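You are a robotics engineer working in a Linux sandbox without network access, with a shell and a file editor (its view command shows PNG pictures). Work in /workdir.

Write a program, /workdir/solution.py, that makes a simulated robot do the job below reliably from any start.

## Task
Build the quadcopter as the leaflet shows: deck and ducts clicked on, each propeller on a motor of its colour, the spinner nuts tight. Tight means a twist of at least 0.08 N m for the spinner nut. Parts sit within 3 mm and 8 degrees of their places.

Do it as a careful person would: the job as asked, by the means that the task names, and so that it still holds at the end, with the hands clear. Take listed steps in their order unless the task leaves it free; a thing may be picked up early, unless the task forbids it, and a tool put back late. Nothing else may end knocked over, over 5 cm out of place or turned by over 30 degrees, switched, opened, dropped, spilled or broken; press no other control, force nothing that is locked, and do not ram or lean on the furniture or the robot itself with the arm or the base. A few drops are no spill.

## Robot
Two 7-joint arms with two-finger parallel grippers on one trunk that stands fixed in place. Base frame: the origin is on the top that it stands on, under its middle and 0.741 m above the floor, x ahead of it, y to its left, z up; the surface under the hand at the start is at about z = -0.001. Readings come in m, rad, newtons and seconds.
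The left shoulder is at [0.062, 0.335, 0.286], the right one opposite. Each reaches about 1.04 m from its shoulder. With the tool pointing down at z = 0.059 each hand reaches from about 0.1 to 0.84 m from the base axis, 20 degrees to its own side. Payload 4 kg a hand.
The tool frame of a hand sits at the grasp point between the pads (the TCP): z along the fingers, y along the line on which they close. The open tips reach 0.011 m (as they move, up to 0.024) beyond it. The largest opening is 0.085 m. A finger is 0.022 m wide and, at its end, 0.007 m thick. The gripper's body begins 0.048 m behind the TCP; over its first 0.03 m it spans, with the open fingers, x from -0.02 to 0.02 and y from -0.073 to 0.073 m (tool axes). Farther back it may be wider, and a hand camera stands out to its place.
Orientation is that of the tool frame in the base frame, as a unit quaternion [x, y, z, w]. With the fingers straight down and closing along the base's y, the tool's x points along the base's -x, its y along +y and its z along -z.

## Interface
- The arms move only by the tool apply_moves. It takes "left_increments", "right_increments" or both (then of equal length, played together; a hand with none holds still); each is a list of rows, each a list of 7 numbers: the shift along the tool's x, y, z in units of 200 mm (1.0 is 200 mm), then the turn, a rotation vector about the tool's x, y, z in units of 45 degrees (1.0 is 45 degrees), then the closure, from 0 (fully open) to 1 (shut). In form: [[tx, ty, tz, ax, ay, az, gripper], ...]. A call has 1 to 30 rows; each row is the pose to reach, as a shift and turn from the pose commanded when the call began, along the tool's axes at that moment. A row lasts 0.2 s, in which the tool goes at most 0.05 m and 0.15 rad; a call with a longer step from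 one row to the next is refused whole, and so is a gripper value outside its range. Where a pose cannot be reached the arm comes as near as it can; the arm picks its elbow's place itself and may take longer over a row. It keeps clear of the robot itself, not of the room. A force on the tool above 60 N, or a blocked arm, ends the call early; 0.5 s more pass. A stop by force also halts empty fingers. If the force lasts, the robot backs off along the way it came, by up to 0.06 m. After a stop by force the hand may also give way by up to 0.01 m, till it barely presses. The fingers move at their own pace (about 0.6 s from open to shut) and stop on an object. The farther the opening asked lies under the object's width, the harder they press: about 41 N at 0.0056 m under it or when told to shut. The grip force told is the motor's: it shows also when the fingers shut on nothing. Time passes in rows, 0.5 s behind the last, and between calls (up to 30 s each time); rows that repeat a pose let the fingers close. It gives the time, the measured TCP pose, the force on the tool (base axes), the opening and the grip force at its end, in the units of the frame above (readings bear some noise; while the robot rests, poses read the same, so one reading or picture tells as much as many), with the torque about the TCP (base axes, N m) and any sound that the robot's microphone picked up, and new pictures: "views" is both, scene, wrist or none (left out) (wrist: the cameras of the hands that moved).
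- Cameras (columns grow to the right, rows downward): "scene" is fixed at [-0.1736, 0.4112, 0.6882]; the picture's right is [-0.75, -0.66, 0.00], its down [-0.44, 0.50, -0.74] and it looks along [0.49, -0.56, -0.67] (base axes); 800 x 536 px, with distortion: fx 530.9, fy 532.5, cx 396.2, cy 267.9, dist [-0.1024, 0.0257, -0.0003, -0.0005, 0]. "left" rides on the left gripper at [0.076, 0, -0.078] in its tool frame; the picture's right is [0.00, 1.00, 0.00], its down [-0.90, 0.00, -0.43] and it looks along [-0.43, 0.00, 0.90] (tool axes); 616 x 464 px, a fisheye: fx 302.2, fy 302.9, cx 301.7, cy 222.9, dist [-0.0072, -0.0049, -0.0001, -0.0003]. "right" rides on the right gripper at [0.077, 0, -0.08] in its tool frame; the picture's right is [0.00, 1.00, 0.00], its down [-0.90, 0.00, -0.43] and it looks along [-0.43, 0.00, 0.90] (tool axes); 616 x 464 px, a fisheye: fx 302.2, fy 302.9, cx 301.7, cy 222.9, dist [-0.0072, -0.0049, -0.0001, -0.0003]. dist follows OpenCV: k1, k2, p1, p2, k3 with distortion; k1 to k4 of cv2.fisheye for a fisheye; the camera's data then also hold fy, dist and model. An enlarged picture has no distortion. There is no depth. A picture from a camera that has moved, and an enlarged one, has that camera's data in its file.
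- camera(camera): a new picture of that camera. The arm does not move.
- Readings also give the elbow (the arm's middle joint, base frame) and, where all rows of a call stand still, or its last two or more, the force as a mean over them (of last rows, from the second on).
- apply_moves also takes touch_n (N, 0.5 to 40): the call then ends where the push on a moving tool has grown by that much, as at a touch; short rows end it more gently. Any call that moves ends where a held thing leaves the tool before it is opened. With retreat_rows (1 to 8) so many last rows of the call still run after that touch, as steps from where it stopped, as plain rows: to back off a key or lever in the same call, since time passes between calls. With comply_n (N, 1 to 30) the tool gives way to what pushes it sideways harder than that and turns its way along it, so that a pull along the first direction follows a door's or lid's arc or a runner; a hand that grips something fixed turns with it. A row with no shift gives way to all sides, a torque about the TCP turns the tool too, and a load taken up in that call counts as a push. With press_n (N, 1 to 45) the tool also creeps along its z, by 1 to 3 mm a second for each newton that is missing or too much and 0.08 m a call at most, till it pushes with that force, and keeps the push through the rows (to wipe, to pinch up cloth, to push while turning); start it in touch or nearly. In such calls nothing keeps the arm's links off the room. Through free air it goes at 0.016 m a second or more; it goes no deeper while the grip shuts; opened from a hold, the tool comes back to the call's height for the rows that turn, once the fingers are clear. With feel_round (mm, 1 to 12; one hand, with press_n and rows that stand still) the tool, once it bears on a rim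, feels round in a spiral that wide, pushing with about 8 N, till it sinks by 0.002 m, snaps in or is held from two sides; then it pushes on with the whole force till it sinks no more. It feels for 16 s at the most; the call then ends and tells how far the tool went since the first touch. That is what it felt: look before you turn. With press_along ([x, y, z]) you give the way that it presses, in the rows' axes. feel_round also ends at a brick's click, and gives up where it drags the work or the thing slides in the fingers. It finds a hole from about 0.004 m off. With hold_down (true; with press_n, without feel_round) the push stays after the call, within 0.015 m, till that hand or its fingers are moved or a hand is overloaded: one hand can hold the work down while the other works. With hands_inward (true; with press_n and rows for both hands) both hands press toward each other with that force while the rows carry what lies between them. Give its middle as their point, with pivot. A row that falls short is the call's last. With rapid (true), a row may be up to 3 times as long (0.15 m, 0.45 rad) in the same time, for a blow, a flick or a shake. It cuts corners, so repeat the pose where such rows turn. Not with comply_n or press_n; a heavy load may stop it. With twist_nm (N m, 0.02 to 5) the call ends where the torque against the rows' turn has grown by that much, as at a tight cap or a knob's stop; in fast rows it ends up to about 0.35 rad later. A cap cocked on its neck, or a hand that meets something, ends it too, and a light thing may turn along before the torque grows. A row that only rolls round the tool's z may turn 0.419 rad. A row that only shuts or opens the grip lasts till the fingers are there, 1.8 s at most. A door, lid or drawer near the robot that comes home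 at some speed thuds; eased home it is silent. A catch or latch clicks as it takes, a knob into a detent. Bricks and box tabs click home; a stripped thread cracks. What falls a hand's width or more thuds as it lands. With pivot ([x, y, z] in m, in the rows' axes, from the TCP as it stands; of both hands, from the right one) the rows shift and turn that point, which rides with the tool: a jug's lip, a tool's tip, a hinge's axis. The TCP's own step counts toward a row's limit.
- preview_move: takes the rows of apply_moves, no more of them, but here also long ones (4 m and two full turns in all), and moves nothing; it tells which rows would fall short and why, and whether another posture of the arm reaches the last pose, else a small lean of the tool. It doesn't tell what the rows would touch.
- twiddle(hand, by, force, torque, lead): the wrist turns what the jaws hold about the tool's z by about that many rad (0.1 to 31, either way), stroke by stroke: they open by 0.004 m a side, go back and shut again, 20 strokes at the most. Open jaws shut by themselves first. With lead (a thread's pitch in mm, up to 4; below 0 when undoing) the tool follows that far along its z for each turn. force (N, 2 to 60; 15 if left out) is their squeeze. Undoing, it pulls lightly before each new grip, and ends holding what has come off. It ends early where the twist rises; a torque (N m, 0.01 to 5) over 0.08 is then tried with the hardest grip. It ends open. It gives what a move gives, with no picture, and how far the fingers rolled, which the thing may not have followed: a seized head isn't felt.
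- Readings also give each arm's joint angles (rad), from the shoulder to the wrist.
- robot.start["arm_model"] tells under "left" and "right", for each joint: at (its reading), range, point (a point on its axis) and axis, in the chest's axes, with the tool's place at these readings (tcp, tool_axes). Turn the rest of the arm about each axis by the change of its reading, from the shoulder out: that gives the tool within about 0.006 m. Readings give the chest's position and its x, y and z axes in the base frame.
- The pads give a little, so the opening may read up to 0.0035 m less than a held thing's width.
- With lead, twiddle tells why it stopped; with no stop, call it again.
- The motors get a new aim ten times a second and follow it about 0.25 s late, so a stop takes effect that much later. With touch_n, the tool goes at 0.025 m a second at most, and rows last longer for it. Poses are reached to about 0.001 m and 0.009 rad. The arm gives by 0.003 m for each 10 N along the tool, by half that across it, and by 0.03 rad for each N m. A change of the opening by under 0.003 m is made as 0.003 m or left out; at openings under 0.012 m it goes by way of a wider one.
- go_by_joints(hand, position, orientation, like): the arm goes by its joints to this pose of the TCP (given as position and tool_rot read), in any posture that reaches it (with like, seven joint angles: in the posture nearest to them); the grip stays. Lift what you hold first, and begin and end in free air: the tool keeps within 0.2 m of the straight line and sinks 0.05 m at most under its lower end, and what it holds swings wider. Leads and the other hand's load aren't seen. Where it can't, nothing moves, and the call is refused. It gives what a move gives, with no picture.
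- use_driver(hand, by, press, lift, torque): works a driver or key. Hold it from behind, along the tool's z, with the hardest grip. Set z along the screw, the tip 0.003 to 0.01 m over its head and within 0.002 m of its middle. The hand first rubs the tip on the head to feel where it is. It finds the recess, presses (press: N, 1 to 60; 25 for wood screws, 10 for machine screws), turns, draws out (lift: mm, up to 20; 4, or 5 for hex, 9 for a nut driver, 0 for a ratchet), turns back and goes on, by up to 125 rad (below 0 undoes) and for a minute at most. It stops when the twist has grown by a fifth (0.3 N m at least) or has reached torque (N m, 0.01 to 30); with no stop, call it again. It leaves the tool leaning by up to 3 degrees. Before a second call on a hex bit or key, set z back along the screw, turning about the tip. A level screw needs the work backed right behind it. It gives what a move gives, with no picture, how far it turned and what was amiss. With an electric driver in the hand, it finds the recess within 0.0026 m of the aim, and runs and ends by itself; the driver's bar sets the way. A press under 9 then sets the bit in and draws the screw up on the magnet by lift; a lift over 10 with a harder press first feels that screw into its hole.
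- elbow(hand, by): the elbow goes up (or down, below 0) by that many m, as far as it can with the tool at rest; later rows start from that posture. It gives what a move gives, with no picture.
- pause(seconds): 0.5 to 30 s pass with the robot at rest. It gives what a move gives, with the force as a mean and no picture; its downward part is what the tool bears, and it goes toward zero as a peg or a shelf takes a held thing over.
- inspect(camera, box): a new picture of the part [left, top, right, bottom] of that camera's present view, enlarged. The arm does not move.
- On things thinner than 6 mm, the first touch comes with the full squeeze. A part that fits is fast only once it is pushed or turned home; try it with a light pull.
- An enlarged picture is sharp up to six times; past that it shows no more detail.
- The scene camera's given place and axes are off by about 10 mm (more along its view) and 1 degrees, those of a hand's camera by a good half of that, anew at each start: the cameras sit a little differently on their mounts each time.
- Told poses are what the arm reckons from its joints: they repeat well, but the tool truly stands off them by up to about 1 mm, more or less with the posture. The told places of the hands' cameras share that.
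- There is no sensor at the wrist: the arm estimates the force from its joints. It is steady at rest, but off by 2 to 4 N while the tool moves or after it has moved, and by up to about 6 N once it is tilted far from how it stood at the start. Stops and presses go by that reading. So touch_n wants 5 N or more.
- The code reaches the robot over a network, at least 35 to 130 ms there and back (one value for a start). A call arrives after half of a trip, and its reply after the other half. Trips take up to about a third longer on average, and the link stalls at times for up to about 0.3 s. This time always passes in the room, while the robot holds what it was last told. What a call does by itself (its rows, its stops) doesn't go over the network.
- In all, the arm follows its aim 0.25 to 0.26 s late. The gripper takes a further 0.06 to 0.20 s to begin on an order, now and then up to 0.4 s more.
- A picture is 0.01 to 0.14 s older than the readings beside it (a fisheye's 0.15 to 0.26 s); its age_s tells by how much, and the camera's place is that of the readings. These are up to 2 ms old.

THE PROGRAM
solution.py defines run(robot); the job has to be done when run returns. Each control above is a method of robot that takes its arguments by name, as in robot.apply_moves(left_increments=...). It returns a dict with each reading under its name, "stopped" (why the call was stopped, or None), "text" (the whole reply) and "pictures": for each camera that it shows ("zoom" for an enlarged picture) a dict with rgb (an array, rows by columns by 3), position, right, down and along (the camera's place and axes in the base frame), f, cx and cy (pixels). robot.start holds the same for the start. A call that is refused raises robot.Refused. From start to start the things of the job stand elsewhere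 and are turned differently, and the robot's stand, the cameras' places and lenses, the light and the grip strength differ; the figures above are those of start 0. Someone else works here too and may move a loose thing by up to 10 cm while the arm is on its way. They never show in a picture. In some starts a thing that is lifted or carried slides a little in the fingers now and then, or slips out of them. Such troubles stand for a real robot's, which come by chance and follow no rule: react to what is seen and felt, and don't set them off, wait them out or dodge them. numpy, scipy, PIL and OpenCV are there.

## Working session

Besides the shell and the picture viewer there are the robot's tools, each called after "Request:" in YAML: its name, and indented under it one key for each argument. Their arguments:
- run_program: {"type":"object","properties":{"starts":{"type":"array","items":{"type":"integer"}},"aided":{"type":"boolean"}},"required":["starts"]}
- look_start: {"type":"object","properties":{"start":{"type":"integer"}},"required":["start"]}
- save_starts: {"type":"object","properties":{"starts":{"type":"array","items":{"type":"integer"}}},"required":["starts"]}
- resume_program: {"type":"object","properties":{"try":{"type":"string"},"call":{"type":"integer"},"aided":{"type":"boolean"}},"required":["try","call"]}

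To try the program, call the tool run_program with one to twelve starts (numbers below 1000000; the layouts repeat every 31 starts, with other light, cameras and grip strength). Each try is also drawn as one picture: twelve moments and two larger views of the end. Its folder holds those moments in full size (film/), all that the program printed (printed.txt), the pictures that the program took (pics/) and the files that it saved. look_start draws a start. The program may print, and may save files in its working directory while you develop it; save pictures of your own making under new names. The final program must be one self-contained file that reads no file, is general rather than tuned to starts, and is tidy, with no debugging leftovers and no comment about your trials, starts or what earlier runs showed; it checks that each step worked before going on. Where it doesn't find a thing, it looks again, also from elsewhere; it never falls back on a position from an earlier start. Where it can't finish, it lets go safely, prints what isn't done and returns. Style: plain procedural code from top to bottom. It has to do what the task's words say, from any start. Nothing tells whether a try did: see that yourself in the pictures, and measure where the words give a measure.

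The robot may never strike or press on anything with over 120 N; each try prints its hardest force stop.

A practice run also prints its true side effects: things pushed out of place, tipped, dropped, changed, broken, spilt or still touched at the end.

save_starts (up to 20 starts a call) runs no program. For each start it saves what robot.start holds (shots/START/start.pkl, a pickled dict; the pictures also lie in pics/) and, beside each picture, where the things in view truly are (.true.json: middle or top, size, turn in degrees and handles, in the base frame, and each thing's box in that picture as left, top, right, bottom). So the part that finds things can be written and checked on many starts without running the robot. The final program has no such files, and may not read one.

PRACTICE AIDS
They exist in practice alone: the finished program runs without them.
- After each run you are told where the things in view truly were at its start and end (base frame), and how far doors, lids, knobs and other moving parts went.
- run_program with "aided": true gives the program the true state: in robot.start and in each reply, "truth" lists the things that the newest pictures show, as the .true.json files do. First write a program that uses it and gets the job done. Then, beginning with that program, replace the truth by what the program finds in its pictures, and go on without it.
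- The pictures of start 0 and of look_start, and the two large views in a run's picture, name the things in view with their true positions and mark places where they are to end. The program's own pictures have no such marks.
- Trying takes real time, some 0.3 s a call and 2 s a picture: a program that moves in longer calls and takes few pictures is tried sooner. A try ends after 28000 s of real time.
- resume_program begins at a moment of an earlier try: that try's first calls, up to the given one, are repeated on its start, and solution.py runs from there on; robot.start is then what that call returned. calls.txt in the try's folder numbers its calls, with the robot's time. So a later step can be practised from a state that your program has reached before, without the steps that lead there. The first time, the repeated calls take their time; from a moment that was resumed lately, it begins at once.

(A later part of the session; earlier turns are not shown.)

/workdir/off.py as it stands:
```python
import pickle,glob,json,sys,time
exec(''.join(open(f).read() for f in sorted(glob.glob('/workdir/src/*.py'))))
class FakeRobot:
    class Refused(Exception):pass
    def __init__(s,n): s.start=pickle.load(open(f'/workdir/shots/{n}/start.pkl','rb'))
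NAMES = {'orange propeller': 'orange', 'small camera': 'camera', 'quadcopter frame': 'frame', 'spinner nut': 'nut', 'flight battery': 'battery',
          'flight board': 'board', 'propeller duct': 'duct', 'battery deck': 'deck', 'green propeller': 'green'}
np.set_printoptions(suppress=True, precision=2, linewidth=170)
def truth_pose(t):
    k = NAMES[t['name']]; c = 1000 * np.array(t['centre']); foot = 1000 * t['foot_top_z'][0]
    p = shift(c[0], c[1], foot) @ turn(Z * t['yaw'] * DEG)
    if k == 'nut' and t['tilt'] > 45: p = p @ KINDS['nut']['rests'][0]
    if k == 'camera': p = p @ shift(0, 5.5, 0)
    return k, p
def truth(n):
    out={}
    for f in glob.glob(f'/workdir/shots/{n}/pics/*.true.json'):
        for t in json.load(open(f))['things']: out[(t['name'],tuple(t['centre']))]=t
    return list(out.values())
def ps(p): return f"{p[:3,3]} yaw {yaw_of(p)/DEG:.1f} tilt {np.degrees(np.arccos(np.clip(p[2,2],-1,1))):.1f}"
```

```bash
cd /workdir && cat src/h_plan.py src/i_work.py
```

```text
# ---------------------------------------------------------------- choosing a grasp

def tips_on(grip, approach, floors):
    """Where the finger tips go, in the part's axes, so that the pads cover most of the faces; and how much they cover.

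    A floor is a direction and the level along it that both corners of the tips have to stay above.
    """
    across, upward, edge = np.cross(grip["axis"], grip["up"]), grip["up"], np.cross(grip["axis"], approach)
    ticks, shares = np.arange(-16, 16.1, 0.4), np.linspace(-0.8, 0.8, 5)
    tips = (grip["centre"] + ticks[:, None, None] * across + ticks[:, None] * upward).reshape(-1, 3)
    for up, level in floors:
        tips = tips[tips @ up - 11 * abs(edge @ up) >= level - 0.05]
    if not len(tips):
        return None, 0.0
    spots = grip["centre"] + (shares[:, None, None] * grip["span"][0] * across + shares[:, None] * grip["span"][1] * upward).reshape(-1, 3)
    depth, aside = (tips[:, None] - spots) @ approach, np.abs((tips[:, None] - spots) @ edge)
    cover = np.clip(np.minimum(depth, 11 - aside) / 2 + 0.25, 0, 1).mean(1)
    best = np.argmax(cover - 0.01 * np.abs((tips - grip["centre"]) @ edge) + 0.002 * np.minimum(depth.min(1), 3))
    return tips[best], cover[best]


def holds(thing, source, target, seating):
    """The ways to hold a part that is to go from one pose to another, as the tool's poses in the part's axes."""
    name, room, shyness = thing["kind"], world["room"], 1 + min(len(thing["failures"]), 4)
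    facts, found = KINDS[name], []
    bounds = (Z, world["table"] + 1.2), (room["axes"][:, 1], room["right"] + shyness), (-room["axes"][:, 0], shyness - room["back"])
    for grip, angle in itertools.product(facts["grips"], range(-180, 180, 10)):
        approach = turn(grip["axis"] * angle * DEG)[:3, :3] @ -grip["up"]
        leans = [angle_between(approach, -pose[2, :3]) / DEG for pose in (source, target)]
        even = abs(source[2, :3] @ grip["axis"]) < 0.6 and abs(target[2, :3] @ grip["axis"]) < 0.2
        if not even or leans[0] > 72 or leans[1] > (facts["slant"] if seating else 70) + 2:
            continue
        floors = [(way @ source[:3, :3], level - way @ source[:3, 3] + abs(way @ source[:3, :3] @ grip["axis"]) * (grip["width"] / 2 + 11))
                  for way, level in bounds]
        if not seating:
            floors.append((target[2, :3], world["table"] + (1.2 if leans[1] < 5 else -4.5) - target[2, 3]))
        if seating or grip["ledge"]:
            floors.append((Z, grip["floor"]))
        if name == "frame" and things_of("battery", "seated"):
            floors.append((Z, 7))
        tips, cover = tips_on(grip, approach, floors)
        for side in (-1, 1) if cover > 0.3 else ():
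            tool = shift(*tips - tip_reach(grip["width"]) * approach)
            tool[:3, :3] = np.array([np.cross(side * grip["axis"], approach), side * grip["axis"], approach]).T
            under = sum(max(0.0, -pose[2, :3] @ tool[:3, 0] - 0.55) for pose in (source, target))
            cost = sum(leans) / 20 + 6 * (1 - cover) + 10 * under + 0.12 * (grip["width"] - facts["grips"][0]["width"])
            centres, radii = balls_on_tool([source @ tool, target @ tool], grip["width"])
            if (centres[..., 2] - radii)[:, radii > 8].min() > world["table"] + 1:
                found.append({"tool": tool, "width": grip["width"], "cost": cost})
    return sorted(found, key=lambda hold: hold["cost"])


def stations(grasp):
    """The poses that a hand passes at a grasp: just short of it, drawn back from it, and lifted."""
    return [shift(0, 0, 2) @ grasp, grasp @ shift(0, 0, -45), shift(0, 0, 22) @ grasp]


def strain(hand, thing, pose, hold, opening):
    """How awkward it is to have the open hand round a part at a pose, and to come there; None if it cannot be done."""
    poses = stations(pose @ hold["tool"])
    joints = clear_posture(hand, poses, opening, ignore=[thing])
    if joints is None or hand_room(hand, [poses[0] @ shift(0, 0, -back) for back in range(3, 40, 3)], opening, ignore=[thing]).min() < 0:
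        return None
    return np.abs(joints) @ [0, 0, 2, 0, 0.5, 0, 0.3] + 1.5 * max(0.0, abs(joints[3] - 1.6) - 0.6) + 5 * max(0.0, 0.4 - abs(joints[5]))


def ways_to_pick(thing, target, seating):
    """Every hand and hold with which a part can be picked up so as to end turned like the target, the best first."""
    source = at_rest(thing["kind"], thing["pose"], world["table"])
    source, ways = thing["pose"] if source is None else source, []
    for hold, hand in itertools.product(holds(thing, source, target, seating), HANDS):
        for play in (16, 8) if world["arms"][hand]["calibrated"] else ():
            cost = strain(hand, thing, source, hold, hold["width"] + play)
            if cost is not None:
                failures = sum(tried == hand and gap(tool, hold["tool"])[1] < 0.1 for tried, tool in thing["failures"])
                cost += hold["cost"] + 0.5 * world["arms"][hand]["parked"] + 4 / play + failures
                ways.append({**hold, "hand": hand, "opening": hold["width"] + play, "cost": cost})
                break
    return sorted(ways, key=lambda way: way["cost"])


def plan_seating(thing, seat):
    """The best way to take a part straight to its seat on the frame, or None."""
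    frame, count, plans = things_of("frame")[0], KINDS[thing["kind"]]["symmetry"], []
    for way in ways_to_pick(thing, frame["pose"] @ seat, True):
        if plans and way["cost"] > min(plan["cost"] for plan in plans):
            break
        for k in range(count):
            target = seat @ turn(Z * 2 * PI * k / count)
            cost = strain(way["hand"], thing, frame["pose"] @ target, way, way["width"] + 8)
            if cost is not None:
                outward = (target @ way["tool"])[:2, 0] @ seat[:2, 3] / 100
                plans.append({**way, "target": target, "cost": way["cost"] + cost + 0.7 + outward})
    return min(plans, key=lambda plan: plan["cost"], default=None)


def fixed_distance(points):
    """The distance to everything that stays where it is."""
    return np.min([room_distance(points)] + [distance_to(model, pose, points) for model, pose, _ in world["fixtures"]], axis=0)


def reaches_of(points):
    return np.array([np.linalg.norm((points - shoulder_of(hand))[:, :2], axis=1) for hand in HANDS])


def ease_of(points):
    """For each hand, how far the points lie within the ring where it works with ease."""
    idle = np.array([[not world["arms"][hand]["calibrated"]] for hand in HANDS])
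    return np.minimum(reaches_of(points) - 278, 700 - reaches_of(points)) - 1000 * idle


def motors_at(pose):
    return apply(pose, [(x, y, 0) for x, y, _ in MOTORS])


def in_the_way(name, pose, finger_room=24):
    """The loose parts that lie where such a part is to go; a nut also needs room for the fingers."""
    found = []
    for thing in things_of(None, "loose"):
        points = apply(thing["pose"], KINDS[thing["kind"]]["model"]["edges"][::3, :3]) * [1, 1, 0] + (pose[2, 3] + 10) * Z
        room = np.linalg.norm((points - pose[:3, 3])[:, :2], axis=1).min() - KINDS[name]["radius"]
        if name == "frame" and room < 60:
            room = distance_to(model_of(name), pose, points + 2 * Z).min() - 8
        if thing["kind"] != "frame" and room < (finger_room if thing["kind"] == "nut" and name in ("frame", "duct") else 3):
            found.append(thing)
    return found


def building_sites():
    """Poses of the frame in which a hand can work and turn over every seat; those that take the least moving first."""
    here = things_of("frame")[0]["pose"]
    poses = [here] + [shift(x, y, world["table"]) @ turn(Z * (yaw_of(here) + k * PI / 8))
                      for x in range(220, 520, 20) for y in range(-700, 200, 20) for k in range(-4, 4)]
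    seats = np.vstack([np.vstack([motors_at(pose), pose[:3, 3]]) for pose in poses])
    spare = np.min([ease_of(seats).max(0), reaches_of(seats).min(0) - 180, fixed_distance(seats + 8 * Z) - 44,
                    fixed_distance(seats + 138 * Z) - 112], axis=0).reshape(-1, 5).min(1)
    if spare[0] > (-8 if things_of(None, "seated") else 0):
        return [here]
    poses = sorted((pose for pose, room in zip(poses, spare) if room > 6), key=lambda pose: gap(pose, here)[0])[:400]
    return sorted(poses, key=lambda pose: len(in_the_way("frame", pose)) + gap(pose, here)[0] / 150 + gap(pose, here)[1])


def free_spots(thing, hands):
    """Bare places on the table, in reach of the hands, with room for a part and the fingers; the handiest first."""
    spots = np.array([(x, y, world["table"]) for x in range(100, 660, 15) for y in range(-760, 420, 15)], float)
    room = np.minimum(fixed_distance(spots + 8 * Z), spots @ world["room"]["axes"][:, 0] - world["room"]["front"] - 60)
    for other in things_of(None, "loose", "lost"):
        if other is not thing and other["pose"] is not None:
            room = np.minimum(room, distance_to(KINDS[other["kind"]]["model"], other["pose"], spots + 10 * Z))
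    for place, radius in [(motor, 68) for motor in motors_at(world["site"])] + world["taken"]:
        room = np.minimum(room, np.linalg.norm(spots - place, axis=1) - radius)
    room -= KINDS[thing["kind"]]["radius"]
    ease = ease_of(spots) - 5
    merit = np.minimum(room, 45) + 0.2 * np.clip(ease, -40, 100).sum(0) + 0.2 * np.minimum(fixed_distance(spots + 110 * Z), 130)
    chosen = []
    for k in np.argsort(0.04 * np.linalg.norm(spots - middle_of(thing), axis=1) - merit):
        reached = any(ease[HANDS.index(hand), k] > 0 for hand in hands)
        if room[k] > 10 and reached and all(np.linalg.norm(spots[k] - spot) > 55 for spot in chosen):
            chosen.append(spots[k])
    return chosen[:16]


def plan_setting(thing, ways, targets):
    """The ways to set a part down on the table at any of the targets, the best first."""
    costs = [(way, target, strain(way["hand"], thing, shift(0, 0, 2.5) @ target, way, way["width"] + 12))
             for way in ways for target in targets]
    plans = [{**way, "target": target, "cost": way["cost"] + cost} for way, target, cost in costs if cost is not None]
    return sorted(plans, key=lambda plan: plan["cost"])


def plan_shift(thing, rest, suits, ways=None):
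    """A way to set a part down at a bare place, lying as rest says, in a pose for which suits is true; or None."""
    ways = ways or ways_to_pick(thing, shift(0, 0, world["table"]) @ rest, False)
    for some in filter(None, (ways[:4], ways[4:14])):
        for spot in free_spots(thing, {way["hand"] for way in some}):
            targets = [shift(*spot) @ turn(Z * (yaw_of(thing["pose"] @ inverse(rest)) + k * PI / 6)) @ rest for k in range(12)]
            for plan in plan_setting(thing, some, [target for target in targets if max(gap(target, thing["pose"]) / np.array([20, 0.3])) > 1])[:4]:
                before, thing["pose"] = thing["pose"], plan["target"]
                good, thing["pose"] = suits(thing), before
                if good:
                    return plan
    return None


def can_stand_up(thing):
    return bool(ways_to_pick(thing, shift(0, 0, world["table"]), False))


def plan_handier(thing, suits):
    """A way to stand a part upright where suits is true, or else to lay it down where it can be stood up."""
    plan = plan_shift(thing, HERE, suits)
    for rest in KINDS[thing["kind"]]["rests"]:
        if plan is None and abs(rest[2, 2]) < 0.5:
            plan = plan_shift(thing, rest, can_stand_up)
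    return plan


# ---------------------------------------------------------------- handling

def holding(hand):
    """Whether the fingers still stand on the part that they took."""
    arm = world["arms"][hand]
    return max(1, arm["width"] - 9) < opening_of(hand) < arm["width"] + 2.2 and reading(hand, "grasp_force") > 8


def let_go(hand, state, play=10.0, back=45.0):
    """Opens the fingers and draws them back; state is what has become of the part."""
    arm = world["arms"][hand]
    thing, held = arm["load"]
    move_thing(thing, tool_pose(hand) @ held)
    thing["state"], arm["load"] = state, None
    set_opening(hand, min(85.5, arm["width"] + play))
    if back:
        glide(hand, tool_pose(hand) @ shift(0, 0, -back), step=6)


def pick(thing, plan):
    """Takes a part up as planned; False if it has moved or did not come along."""
    hand, hold, planned = plan["hand"], plan["tool"], thing["pose"]
    arm = world["arms"][hand]
    thing["failures"].append((hand, hold))
    if not park(other_hand(hand)):
        return False
    set_opening(hand, plan["opening"])
    if not travel(hand, planned @ hold @ shift(0, 0, -45), *stations(planned @ hold)):
        return False
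    for reach in (12, 3):
        if not still_there(hand, thing, reach):
            return False
        grasp = thing["pose"] @ hold
        if not (can_glide(hand, stations(grasp)[0], [thing]) and arrive(hand, grasp @ shift(0, 0, -22))):
            return False
    glide(hand, grasp, step=2.0, touch_n=7)
    if gap(tool_pose(hand), grasp)[0] > 2:
        glide(hand, grasp @ shift(0, 0, -45), step=6)
        return False
    set_opening(hand, plan["width"] - 12)
    thing.update(state="held", source=thing["pose"])
    arm.update(load=(thing, shift(*(inverse(tool_pose(hand)) @ grasp)[:3, 3] * [1, 0, 1]) @ inverse(hold)), width=plan["width"])
    if not holding(hand):
        let_go(hand, "loose", plan["opening"] - plan["width"])
        return False
    glide(hand, shift(0, 0, 45 if can_glide(hand, shift(0, 0, 45) @ grasp) else 22) @ grasp, step=4)
    if not holding(hand):
        let_go(hand, "lost", back=0)
        return False
    thing["failures"].clear()
    return True


def set_down(hand, target):
    """Sets the held part down on the table; False if it cannot get there or the place is taken."""
    arm = world["arms"][hand]
    target = shift(0, 0, arm["table"] - world["table"]) @ target
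    tool = target @ inverse(arm["load"][1])
    if not travel(hand, shift(0, 0, 36) @ tool, *stations(tool)) or not holding(hand):
        return False
    sight_load(hand)
    tool = target @ inverse(arm["load"][1])
    corners = apply(tool, [(x, 0, tip_reach(arm["width"])) for x in (-11, 11)])
    tool = shift(0, 0, max(0.3, arm["table"] + 0.7 - corners[:, 2].min())) @ tool
    if not can_glide(hand, shift(0, 0, 6) @ tool):
        return False
    glide(hand, shift(0, 0, 32) @ tool, step=6)
    if not glide(hand, shift(0, 0, 6) @ tool, step=4, touch_n=8)["stopped"]:
        glide(hand, tool, step=1.2, touch_n=7)
    if gap(tool_pose(hand), tool)[0] > 5 or not holding(hand):
        world["taken"].append((target[:3, 3], 30))
        glide(hand, shift(0, 0, 45) @ tool, step=6)
        return False
    thing = arm["load"][0]
    let_go(hand, "loose", 14)
    move_thing(thing, target)
    return still_there(hand, thing, 8)


def slide_leaflet():
    """Pushes the leaflet a little way from the wall with the shut fingers, to make room for a hand beside it."""
    hand, axes = "right", world["room"]["axes"]
    depth, side = (CELLS[world["room"]["leaflets"] == 0] @ axes)[:, :2].T
    edge = np.sort(side)[10]
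    corner = shift(*axes @ [np.sort(depth[side < edge + 40])[5], edge, world["table"]]) @ turn(Z * yaw_of(axes))
    for tilt, yaw in itertools.product((60, 40), (0, -20, 20)):
        start, end = (corner @ shift(70, aside, 136) @ pointing(yaw * DEG, tilt * DEG) @ shift(0, 0, -7) for aside in (-24, SLIDE - 13.5))
        poses = [start @ shift(0, 0, -40), start, end @ shift(0, 0, -40)]
        if clear_posture(hand, poses, 0) is not None and park(other_hand(hand)):
            set_opening(hand, 0)
            if travel(hand, *poses, end) and arrive(hand, start, 4):
                glide(hand, end, step=2, touch_n=8)
                world["slot"] = edge + SLIDE - gap(tool_pose(hand), end)[0] - 2
                glide(hand, shift(*-8 * axes[:, 1]) @ tool_pose(hand))
                glide(hand, tool_pose(hand) @ shift(0, 0, -40), step=8)
                take_stock(hand)
                return True
    return False


def height_over(hand, seat):
    """How far the held part is above its seat."""
    return (inverse(things_of("frame")[0]["pose"] @ seat) @ tool_pose(hand) @ world["arms"][hand]["load"][1])[2, 3]


def sight_frame(hand, reach):
    frame = things_of("frame")[0]
    if frame["state"] != "lost" and not sight(hand, frame, reach):
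        frame["state"] = "lost"
    return frame["state"] != "lost"


def keep_to_frame(hand):
    """Measures the frame; if it has been moved, finds it and takes the hand back to where it stood over it."""
    frame, opening = things_of("frame")[0], opening_of(hand)
    stand = inverse(frame["pose"]) @ tool_pose(hand)
    for _ in range(3):
        if gap(frame["pose"] @ stand, tool_pose(hand))[0] < 4 and sight_frame(hand, 8):
            return True
        look_round(frame)
        if frame["state"] != "lost" and park(other_hand(hand)):
            set_opening(hand, opening)
            travel(hand, frame["pose"] @ stand)
    return False


def insert(hand, seat):
    """Brings the held part over its seat, lines it up by sight and lowers it; False if it does not go in."""
    arm, frame = world["arms"][hand], things_of("frame")[0]
    lead, hover = KINDS[arm["load"][0]["kind"]]["lead"], max(45, OVERHEAD - seat[2, 3])

    def aim(height):
        return frame["pose"] @ shift(0, 0, height) @ seat @ inverse(arm["load"][1])

    def line_up(reach):
        return (holding(hand) and sight_load(hand) and sight_frame(hand, reach)
                and can_glide(hand, aim(6)) and arrive(hand, aim(lead + 2 + reach / 3)))

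    if frame["state"] == "lost" or not travel(hand, aim(hover), *stations(aim(0))):
        return False
    top, world["snapped"] = tool_pose(hand)[2, 3], False
    if line_up(10) and line_up(3):
        send(hand, [aim(height) for height in np.arange(lead + 2, -1.1, -1.0)], touch_n=12)
        for force in (12, 20, 0):
            if not sight_frame(hand, 3):
                break
            sight_load(hand)
            if height_over(hand, seat) < 2.4:
                return True
            if force and holding(hand):
                send(hand, [arm["aim"]] * 2, press_n=force, feel_round=force / 6, press_along=(-arm["aim"][2, :3]).tolist())
    glide(hand, shift(0, 0, top - tool_pose(hand)[2, 3]) @ tool_pose(hand), step=4)
    return False


def press_home(name, seat):
    """Presses with the finger tips on a part that lies on its seat, harder and harder, till it snaps in.

    Returns the hand that stands over the seat afterwards, if any.
    """
    frame, (opening, level) = things_of("frame")[0], KINDS[name]["press"]
    stands = [(hand, seat @ shift(0, 0, level + tip_reach(opening) + 4.5) @ pointing(k * PI / 2)) for hand in HANDS for k in range(4)]
    stands.sort(key=lambda entry: gap(frame["pose"] @ entry[1], tool_pose(entry[0]))[1] + 4 * world["arms"][entry[0]]["parked"])
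    for hand, stand in stands:
        poses = [shift(0, 0, z) @ frame["pose"] @ stand for z in (40, 3)]
        if world["arms"][hand]["calibrated"] and clear_posture(hand, poses, opening) is not None and park(other_hand(hand)):
            set_opening(hand, opening)
            if not (travel(hand, *poses) and keep_to_frame(hand) and arrive(hand, frame["pose"] @ stand)):
                return None
            glide(hand, frame["pose"] @ shift(0, 0, -7) @ stand, step=1.5, touch_n=7)
            for force in (18, 27, 36, 45):
                if not world["snapped"]:
                    send(hand, [world["arms"][hand]["aim"]] * 6, press_n=force)
            for height in (6, 20, 45):
                glide(hand, frame["pose"] @ shift(0, 0, height) @ stand, step=8)
            return hand
    return None


def tighten(hand):
    """Screws the nut between the fingers down till the twist has risen to half as much again as is asked."""
    arm, reply = world["arms"][hand], {"stopped": None}
    for _ in range(5):
        if not reply["stopped"]:
            reply = note(world["robot"].twiddle(hand=hand, by=14, lead=1.0, torque=0.12))
    arm["closure"] = 1 - (arm["width"] + 10) / 85.5
    track_aim(hand)
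    return "torque asked" in (reply["stopped"] or "")
```

```bash
cd /workdir && cat src/j_main.py; cat dev/dbg.py; cat dry.py
```

```text
# ---------------------------------------------------------------- building

def put_away(hand):
    """Frees a hand: what it holds goes back on the table, and what has slipped out is noted as lost."""
    arm = world["arms"][hand]
    for _ in range(2):
        if arm["load"] and holding(hand):
            thing, held = arm["load"]
            glide(hand, shift(0, 0, 25) @ tool_pose(hand), step=6)
            rest = min(KINDS[thing["kind"]]["rests"], key=lambda rest: angle_between(rest[2, :3], thing["source"][2, :3]) + rest[2, 3] / 99)
            way = {"hand": hand, "tool": inverse(held), "width": arm["width"], "cost": 0.0}
            plan = None if thing["kind"] == "frame" else plan_shift(thing, rest, bool, [way])
            set_down(hand, plan["target"] if plan else thing["source"])
    if arm["load"] and holding(hand):
        glide(hand, shift(0, 0, arm["table"] - middle_of(arm["load"][0])[2]) @ tool_pose(hand), step=4, touch_n=6)
    if arm["load"]:
        let_go(hand, "lost", back=45 * holding(hand))


def relocate(thing, plan):
    """Takes a part to another place on the table."""
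    if plan is None:
        return False
    done = pick(thing, plan) and set_down(plan["hand"], plan["target"])
    put_away(plan["hand"])
    return done


def clear_away(thing):
    return relocate(thing, plan_handier(thing, can_stand_up))


def settle_frame():
    """Sees to it that the frame stands where all its seats can be worked on; False while that is not yet so."""
    frame = things_of("frame")[0]
    world["site"] = frame["pose"]
    sites = building_sites()
    if not sites or sites[0] is frame["pose"]:
        return True
    ways = ways_to_pick(frame, frame["pose"], False)[:6]
    for site in sites[:40]:
        blockers = in_the_way("frame", site)
        plans = plan_setting(frame, ways, [site])
        if ways and (blockers or plans):
            world["site"] = site
            clear_away(blockers[0]) if blockers else relocate(frame, plans[0])
            return False
    return True


def check_seat(hand, thing, seat):
    """Measures a part that has been let go on the frame: its distance from its seat, or None if it is not over it."""
    frame, model = things_of("frame")[0], KINDS[thing["kind"]]["model"]
    if not keep_to_frame(hand):
        return None
    thing["pose"] = place = frame["pose"] @ seat
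    spread = (0.3, 0.3, 2, 0.3, 0.3, 5) if thing["kind"] == "nut" else (1, 1, 1 if KINDS[thing["kind"]]["press"] else 0.1, 2, 2, 5)
    starts = [shift(0, 0, z) @ place for z in (0, 3, 6)[:3 if thing["kind"] == "nut" else 1]]
    found = best_fit(model, starts, [portrait(hand, model, place, 8)], spread, others=neighbours(thing, place[:3, 3]),
                     reaches=(2, 1.5, 0.9, 0.55, 0.35))
    if agrees(found):
        thing["pose"] = found["pose"]
    elif not sight(hand, thing, 10):
        thing["state"] = "lost"
    distance, angle = gap(thing["pose"], place)
    aside = np.linalg.norm((thing["pose"] - place)[:2, 3])
    if KINDS[thing["kind"]]["symmetry"] > 4:
        angle = angle_between(thing["pose"][:3, 2], Z)
    return distance if thing["state"] != "lost" and aside < 2.5 and angle < 6 * DEG else None


def make_fast(hand, thing, seat):
    """Lets go of a part in its seat, presses it home or screws it down where that is asked, and checks it."""
    name, frame = thing["kind"], things_of("frame")[0]
    fast = tighten(hand) if name == "nut" else world["snapped"] or not KINDS[name]["press"]
    grasp = inverse(frame["pose"]) @ tool_pose(hand)
    let_go(hand, "loose")
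    for _ in range(4):
        distance = check_seat(hand, thing, seat)
        if distance is None or fast and distance < 2.5:
            return distance is not None
        if name == "nut":
            fast = arrive(hand, frame["pose"] @ grasp, 3) and tighten(hand)
            grasp = inverse(frame["pose"]) @ tool_pose(hand)
            glide(hand, shift(0, 0, 45) @ tool_pose(hand), step=6)
        elif KINDS[name]["press"]:
            hand, fast = press_home(name, seat), world["snapped"]
            if hand is None:
                break
    return False


def mount(thing, plan):
    """Picks a part up, sets it into its seat and makes it fast."""
    hand, seat = plan["hand"], plan["target"]
    for _ in range(3 if pick(thing, plan) else 0):
        if holding(hand) and insert(hand, shift(0, 0, THREAD if thing["kind"] == "nut" else 0) @ seat):
            if make_fast(hand, thing, seat):
                thing.update(state="seated", on_frame=seat, pose=things_of("frame")[0]["pose"] @ seat)
            break
        if holding(hand):
            look_round(things_of("frame")[0])
    put_away(hand)
    return thing["state"] == "seated"


def make_room(parts):
    """Clears the way to parts that no hand can get at: first the leaflet beside them, then their neighbours."""
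    depths = [middle_of(thing) @ world["room"]["axes"][:, 0] for thing in parts]
    if world["slot"] is None and max(depths, default=0) > world["room"]["back"] - LEAFLET - 20 and slide_leaflet():
        return True
    world["taken"] += [(place_of(thing), 130) for thing in parts]
    near = [(distance_to(KINDS[other["kind"]]["model"], other["pose"], middle_of(thing)[None])[0], other)
            for thing in parts for other in things_of(None, "loose") if other is not thing and other["kind"] != "frame"]
    return any(distance < 125 and clear_away(other) for distance, other in sorted(near, key=lambda entry: entry[0]))


def advance(jobs):
    """Does the next thing that brings one of a step's jobs on; a job that is done leaves the list."""
    if things_of(None, "lost"):
        find_lost()
    frame = things_of("frame")[0]
    if frame["state"] == "lost" or not settle_frame():
        return
    jobs.sort(key=lambda job: (1, 0, 2)[min(2, len(in_the_way(job[0], frame["pose"] @ job[1])))])
    name, seat = jobs[0]
    jobs.append(jobs.pop(0))
    blockers = in_the_way(name, frame["pose"] @ seat)
    parts = [thing for thing in blockers if thing["kind"] == name][:1] or things_of(name, "loose")
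    for thing in blockers:
        if not any(thing is part for part in parts):
            plan = plan_handier(thing, can_stand_up)
            if plan or any(thing is other for other in in_the_way(name, frame["pose"] @ seat, 3)):
                relocate(thing, plan) if plan else make_room([thing])
                return
    plans = [(thing, plan_seating(thing, seat)) for thing in parts]
    plans = sorted((entry for entry in plans if entry[1]), key=lambda entry: entry[1]["cost"])
    if plans:
        if mount(*plans[0]):
            jobs.pop()
            world["taken"].clear()
        return
    for thing in sorted(parts, key=lambda thing: len(thing["failures"]) - can_stand_up(thing)):
        plan = plan_handier(thing, lambda moved: plan_seating(moved, seat))
        if plan:
            if relocate(thing, plan):
                jobs.insert(0, jobs.pop())
            elif len(thing["failures"]) % 3 == 2 and thing["state"] == "loose":
                make_room([thing])
            return
    make_room(parts)


def build(steps):
    """Works through the leaflet's steps; what is done is struck from them."""
    survey()
    for jobs in steps if any(arm["calibrated"] for arm in world["arms"].values()) else ():
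        for _ in range(8 + 7 * len(jobs)):
            if jobs:
                advance(jobs)
        if jobs:
            break


def run(robot):
    set_up(robot)
    steps = [list(step) for step in STEPS]
    try:
        build(steps)
    except robot.Refused as refusal:
        print(f"The robot refused a call: {refusal}")
    for hand in sorted(HANDS, key=lambda hand: world["arms"][hand]["parked"]):
        put_away(hand)
        park(hand)
    missing = [KINDS[name]["title"] for jobs in steps for name, _ in jobs]
    print("Not fitted: " + ", ".join(missing) + "." if missing else "The quadcopter is built.")
import time as _time, pickle as _pickle, traceback as _tb
np.set_printoptions(suppress=True, precision=2, linewidth=170)
_D = dict(n=0, depth=0, calls=0, truth=[], t0=_time.time(), last=None)
_NAMES = {'orange propeller': 'orange', 'small camera': 'camera', 'quadcopter frame': 'frame', 'spinner nut': 'nut', 'flight battery': 'battery',
          'flight board': 'board', 'propeller duct': 'duct', 'battery deck': 'deck', 'green propeller': 'green'}
def _p(*a):
    with open('log.txt', 'a') as f: f.write('  ' * _D['depth'] + ' '.join(str(x) for x in a) + '\n')
def _ps(p): return f"{p[:3,3]} yaw {(yaw_of(p) if abs(p[2,0])<0.8 else np.arctan2(p[1,2],p[0,2]))/DEG:.1f} tilt {np.degrees(np.arccos(np.clip(p[2,2],-1,1))):.1f}"
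def _fmt(a):
    if isinstance(a, np.ndarray): return _ps(a) if a.shape == (4, 4) else str(a)[:80]
    if isinstance(a, dict):
        if 'kind' in a and 'pose' in a: return f"<{a['kind']} {a.get('state')} {_fmt(a['pose'])}>"
        if 'hand' in a and 'cost' in a: return f"<plan {a['hand']} w{a['width']} o{a.get('opening')} cost {a['cost']:.2f} hold {_ps(a['tool'])} target {_ps(a['target']) if 'target' in a else ''}>"
        return '{..}'
    if callable(a): return 'fn'
    return str(a)[:80]
def _overlay(v, items, text=''):
    im = (255 * (v['rgb'][:, :, ::-1] / 255.) ** 0.7).astype(np.uint8).copy()
    for m, p, o in items:
        P, N = contours(m, p, v, o)
        for u in project(v, P): cv2.circle(im, (int(u[0] * 8), int(u[1] * 8)), 9, (255, 0, 255), -1, cv2.LINE_AA, 3)
    cv2.putText(im, text, (5, 20), 0, 0.6, (0, 0, 0), 3); cv2.putText(im, text, (5, 20), 0, 0.6, (255, 255, 255), 1)
    return im
_fit = fit
def fit(model, pose, views, spread, axes=HERE, others=(), **k):
    r = _fit(model, pose, views, spread, axes, others, **k); r['_dbg'] = (model, views, others, pose); return r
_agrees = agrees
def agrees(found, *a, **k):
    ok = _agrees(found, *a, **k)
    if '_dbg' in found and found is not _D['last']:
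        _D['last'] = found; _D['n'] += 1
        model, views, others, first = found['_dbg']
        name = next((n for n in KINDS if KINDS[n]['model'] is model), 'frame+')
        text = f"{_D['n']} {name} e{found['edges']:.2f} c{found['colours']:.2f} {'ok' if ok else 'NO'}"
        _p('fit', text, _ps(found['pose']), 'moved', found['pose'][:3, 3] - first[:3, 3])
        cv2.imwrite(f"f{_D['n']:03d}.jpg", _overlay(views[-1], [(model, found['pose'], others)], text), [1, 85])
    return ok
def _wrap(name):
    f = globals()[name]
    def g(*a, **k):
        t = _time.time()
        _p(f"> {name}", *[_fmt(x) for x in a], *[f"{n}={_fmt(x)}" for n, x in k.items()], f"[call {_D['calls']} t {world['readings'].get('time_s')}]")
        _D['depth'] += 1
        try: r = f(*a, **k)
        finally: _D['depth'] -= 1
        extra = ''
        if name == 'sight_load' and r: extra = 'held ' + _ps(world['arms'][a[0]]['load'][1])
        _p(f"< {name}", _fmt(r), extra, f"({_time.time()-t:.1f}s)")
        return r
    globals()[name] = g
for _n in 'calibrate pick set_down insert plan_seating plan_shift sight_load let_go travel adopt press_home tighten check_seat survey find look_round fit_part clear_away steady_frame'.split():
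    if _n in globals(): _wrap(_n)
class _Robot:
    def __init__(s, r): s.r = r; s.start = r.start; s.Refused = r.Refused
    def __getattr__(s, n):
        def g(**k):
            try: r = getattr(s.r, n)(**k)
            except s.Refused as e: _p('REFUSED', n, e, *([joints_of(k['hand']), np.array(k['like']), 1000 * np.array(k['position'])] if 'like' in k else [])); raise
            _D['calls'] += 1
            if r.get('truth'): _D['truth'] = r['truth']
            extra = [l for l in r['text'].split('\n') if l and not l.startswith(('time_s', 'left_', 'right_', 'chest', 'truth', 'left joints', 'right joints', 'stops so far', 'hardest press', 'head pan'))]
            opts = {a: b for a, b in k.items() if 'increments' not in a}
            if n not in ('inspect', 'camera') and (extra or r['stopped'] or (opts and n != 'go_by_joints')):
                h = k.get('hand') or ('left' if 'left_increments' in k else 'right')
                _p(f"#{_D['calls']} {n} {opts if n!='go_by_joints' else ''} pos", 1000 * np.array(r.get(h + '_position', [0])), 'F', r.get(h + '_wrist_force'), 'M', r.get(h + '_moment'), 'open', r.get(h + '_opening'), r.get(h + '_grasp_force'), 'STOP' if r['stopped'] else '', extra)
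            return r
        return g
def _save_world(name):
    for t in world['things']: t.pop('view', None)
    _pickle.dump({k: v for k, v in world.items() if k not in ('robot', 'views')}, open(name, 'wb'))
def _snap(hand, name, centre=None, radius=110):
    v = close_up(hand, middle_of(things_of('frame')[0]) if centre is None else centre, radius)
    cv2.imwrite(name + '.jpg', _overlay(v, [], name), [1, 88])
def _truth_pose(t, table=None):
    k = _NAMES[t['name']]; c = 1000 * np.array(t['centre']); foot = 1000 * t['foot_top_z'][0]
    p = shift(c[0], c[1], foot) @ turn(Z * t['yaw'] * DEG)
    if k == 'nut' and t['tilt'] > 45: p = p @ KINDS['nut']['rests'][0]
    if k == 'camera': p = p @ shift(0, 5.5, 0)
    return k, p
def _load_world(robot, path):
    world.clear(); world.update(_pickle.load(open(path, 'rb'))); world['robot'] = robot; world['views'] = []
    note(robot.start)
_D['zooms'] = []
_recognise = recognise
def recognise(view, thing, spot, *a):
    t = _time.time(); r = _recognise(view, thing, spot, *a); _p('recognise', view['hand'], thing['kind'], spot, r, f'{_time.time()-t:.1f}s')
    _D['zooms'].append((thing['kind'], spot, r, {k: v for k, v in view.items() if k != 'masks'}))
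    return r
for _n in 'look_at reconsider sweep mount relocate put_away find_lost building_sites'.split(): _wrap(_n)
def _report():
    _p('TIME', world['readings'].get('time_s'), 'calls', _D['calls'], 'real', round(_time.time() - _D['t0']))
    for t in world['things']: _p('THING', t['kind'], t['state'], _ps(t['pose']) if t['pose'] is not None else '')
    for h, a in world['arms'].items(): _p('ARM', h, a['calibrated'], a['error'][:3, 3], 1000 * rotvec_of(a['error']), round(a['table'], 2))
    if world['room']: _p('ROOM', {k: round(float(v)) for k, v in world['room'].items() if np.ndim(v) == 0}, yaw_of(world['room']['axes']) / DEG)
def _map(name):
    R = world['room']; im = np.zeros((*CELLS.shape[:2], 3), np.uint8); best = np.full(CELLS.shape[:2], 1e9)
    for v in world['views']:
        d = np.where(v['seen'], np.linalg.norm((CELLS - v['pose'][:3, 3])[..., :2], axis=2), 1e9); m = d < best; best[m] = d[m]
        im[m] = sample(v['rgb'], v['pixels'])[m][:, ::-1]
    im = cv2.resize(im, None, fx=2, fy=2)
    def line(mask, col):
        cv2.drawContours(im, cv2.findContours(cv2.resize(mask.astype(np.uint8), None, fx=2, fy=2, interpolation=0), cv2.RETR_LIST, 1)[0], -1, col, 1)
    line(R['inside'], (255, 255, 0)); line(R['clutter'] == 0, (0, 0, 255))
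    P = lambda p: tuple(int(x) for x in (2 * (p - CELLS[0, 0]) / CELL)[1::-1])
    for t in things_of(None, 'loose', 'seated'): cv2.circle(im, P(middle_of(t)), int(KINDS[t['kind']]['radius'] / 2) + 2, (0, 255, 0), 1)
    for v in world['views']: cv2.drawMarker(im, P(v['pose'][:3, 3]), (255, 255, 255) if v['hand'] == 'right' else (255, 0, 255), 0, 8)
    im = im[::-1, ::-1][30:560, 40:].copy(); cv2.putText(im, name + ' ' + ' '.join(t['kind'] for t in things_of(None, 'lost')), (5, 20), 0, 0.6, (255, 255, 255), 1)
    cv2.imwrite(name + '.png', im); return im
_run = run
def run(robot):
    try: _run(_Robot(robot))
    except Exception: _p(_tb.format_exc()); raise
    finally:
        _report(); _map('map_end')
_survey = survey
def survey():
    _survey(); _report(); _map('map'); _save_world('world.pkl')
    _pickle.dump(dict(views=[{k: v for k, v in w.items() if k not in ('masks', 'pixels', 'weight')} for w in world['views']], zooms=_D['zooms'][:0]), open('survey.pkl', 'wb'))
_advance = advance
def advance(jobs):
    _p('==== ADVANCE', [j[0] for j in jobs], 'call', _D['calls']); _advance(jobs)
_check_seat = check_seat
def check_seat(hand, thing, seat):
    r = _check_seat(hand, thing, seat)
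    if _D['last']: _p('SEAT', thing['kind'], r, _ps(inverse(things_of('frame')[0]['pose'] @ seat) @ _D['last']['pose']))
    return r
_swing = swing
def swing(hand, joints, pose=None):
    j, t, c = joints_of(hand), world['readings']['time_s'], _D['calls']
    t0 = world['robot'].r.pause(seconds=0.5)['time_s'] if _D.get('timing') else t
    r = _swing(hand, joints, pose)
    if _D['calls'] == c + 1 and (_D.get('timing') or np.abs(joints_of(hand) - joints).max() > 0.1):
        _p('SWING', hand, 'delta', joints - j, 'max %.2f' % np.abs(joints - j).max(), 'time %.1f' % (world['readings']['time_s'] - t0), 'joint err %.3f' % np.abs(joints_of(hand) - joints).max(), 'pose err', '' if pose is None else np.round(gap(pose, tool_pose(hand)), 3))
    return r

_tighten = tighten
def tighten(hand):
    j = joints_of(hand); r = _tighten(hand); _p('TWIDDLE joints', j, '->', joints_of(hand)); return r
for _n in 'slide_leaflet make_room make_fast keep_to_frame'.split(): _wrap(_n)
exec(open('/workdir/off.py').read())
V='-v' in sys.argv
def setj(hand,j):
    t=forward(hand,j)[0][0]; R=world['readings']
    R[hand+'_joint angles']=list(j); R[hand+'_position']=t[:3,3]/1000; R[hand+'_tool_rot']=Rotation.from_matrix(t[:3,:3]).as_quat()
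    world['arms'][hand]['aim']=t
    c,r=arm_balls(hand,j,opening_of(hand)); d=(room_distance(c[0,:-12])-r[:-12])
    st=[]; f=sys._getframe()
    while f: st.append(f.f_code.co_name); f=f.f_back
    if 'slide_leaflet' not in st:
        S['wall']=min(S['wall'],d.min())
        if d.min()<0: print('   WALL %.0f'%d.min(),r[d.argmin()],c[0,d.argmin()].round(),st[2:6])
def swing(hand,joints,pose=None):
    S['t']+=0.8+np.abs(joints-joints_of(hand)).max()/0.35; setj(hand,joints); return True
def send(hand,poses,**o):
    j=joints_of(hand); arm=world['arms'][hand]; S['t']+=0.6+0.2*len(poses)
    for pose in poses[::-3][::-1]:
        for _ in range(4):
            tool, points, axes = (v[0] for v in forward(hand, j))
            e = np.r_[(pose[:3, 3] - tool[:3, 3]) / 1000, rotvec_of(pose @ inverse(tool))]
            J = np.hstack([np.cross(axes, tool[:3, 3] - points) / 1000, axes]).T
            j=j+J.T@np.linalg.solve(J@J.T+1e-6*np.eye(6),e)
    world['readings'][hand+'_opening']=(arm['width']-1 if arm['load'] else 85.5*(1-arm['closure']))/1000
    setj(hand,j); world['snapped']=world['snapped'] or 'press_n' in o
    return {'stopped':None}
sight=still_there=lambda *a:True
sight_load=lambda *a:True
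holding=lambda hand:bool(world['arms'][hand]['load'])
def tighten(hand): S['t']+=150; return True
def check_seat(hand,thing,seat): thing['pose']=things_of('frame')[0]['pose']@seat; return 0.
survey=find_lost=lambda:None
look_round=lambda t:None
def take_stock(hand):
    S['log'].append('s:SLIDE'); R=world['room']; L=R['leaflets']==0; side=CELLS@R['axes'][:,1]
    R['leaflets']=ndimage.distance_transform_edt(~((L|ndimage.shift(L,SLIDE/CELL*R['axes'][:2,1],order=0))&(side>world['slot'])),(0.87*CELL,CELL))
def wrapf(n):
    f=globals()[n]
    def g(*a,**k):
        t=time.time(); src=ps(a[0]['pose']) if isinstance(a[0],dict) else ''; r=f(*a,**k)
        if n=='travel':
            if not r: S['log'].append('!travel'); V and print('   travel FAILED',a[0],ps(a[1]))
        elif a[1] is not None:
            S['log'].append(('' if n=='mount' else n[0]+':')+a[0]['kind'][:4]+'.'+a[1]['hand'][0]+('' if r else '!'))
            V and print(n,a[0]['kind'],a[1]['hand'],src,'->',ps(a[1]['target']),'hold',ps(a[1]['tool']),r)
        return r
    globals()[n]=g
for n in ('mount','relocate','travel','shove'):
    if n in globals(): wrapf(n)
def load(d):
    world.clear(); world.update(pickle.load(open(f'{d}/world.pkl','rb'))); world.setdefault('taken',[]); world.setdefault('foreign',np.False_); world['slot']=None; world['dice']=np.random.default_rng(0); S['dir']=d
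    for t in world['things']: t.setdefault('faint',False)
    for a in world['arms'].values(): a.setdefault('met',[])
    S.update(t=0,wall=1e3,log=[])
S={}
if __name__=='__main__':
  for d in [a for a in sys.argv[1:] if a[0]!='-']:
    load(d); t=time.time(); lost=[t_['kind'] for t_ in things_of(None,'lost')]
    missing=[]; idle=0
    for jobs in [list(s) for s in STEPS]:
        for _ in range(8+7*len(jobs)):
            n=len(S['log'])
            if jobs: advance(jobs)
            idle=idle+1 if len(S['log'])==n else 0
            if idle>=len(jobs) or sum('!' in l for l in S['log'][-8:])==8: break
        if jobs: pickle.dump((world,jobs),open('tmp/stuck_%s_%s.pkl'%(d.split('start')[-1],jobs[0][0]),'wb'))
        missing+=[(j,[t_['pose'][:2,3].round().tolist() for t_ in things_of(j,'loose')]) for j in {j[0] for j in jobs}]
    print(d[-8:],'LOST' if lost else '',lost or '','MISSING' if missing else 'ok',missing or '','cpu %d robot %d wall %.0f'%(time.time()-t,S['t'],S['wall']),' '.join(l for l in S['log'] if V or ':' in l and 'r:nut' not in l or '!' in l),'nut moves',sum('r:nut' in l for l in S['log']),flush=True)
```

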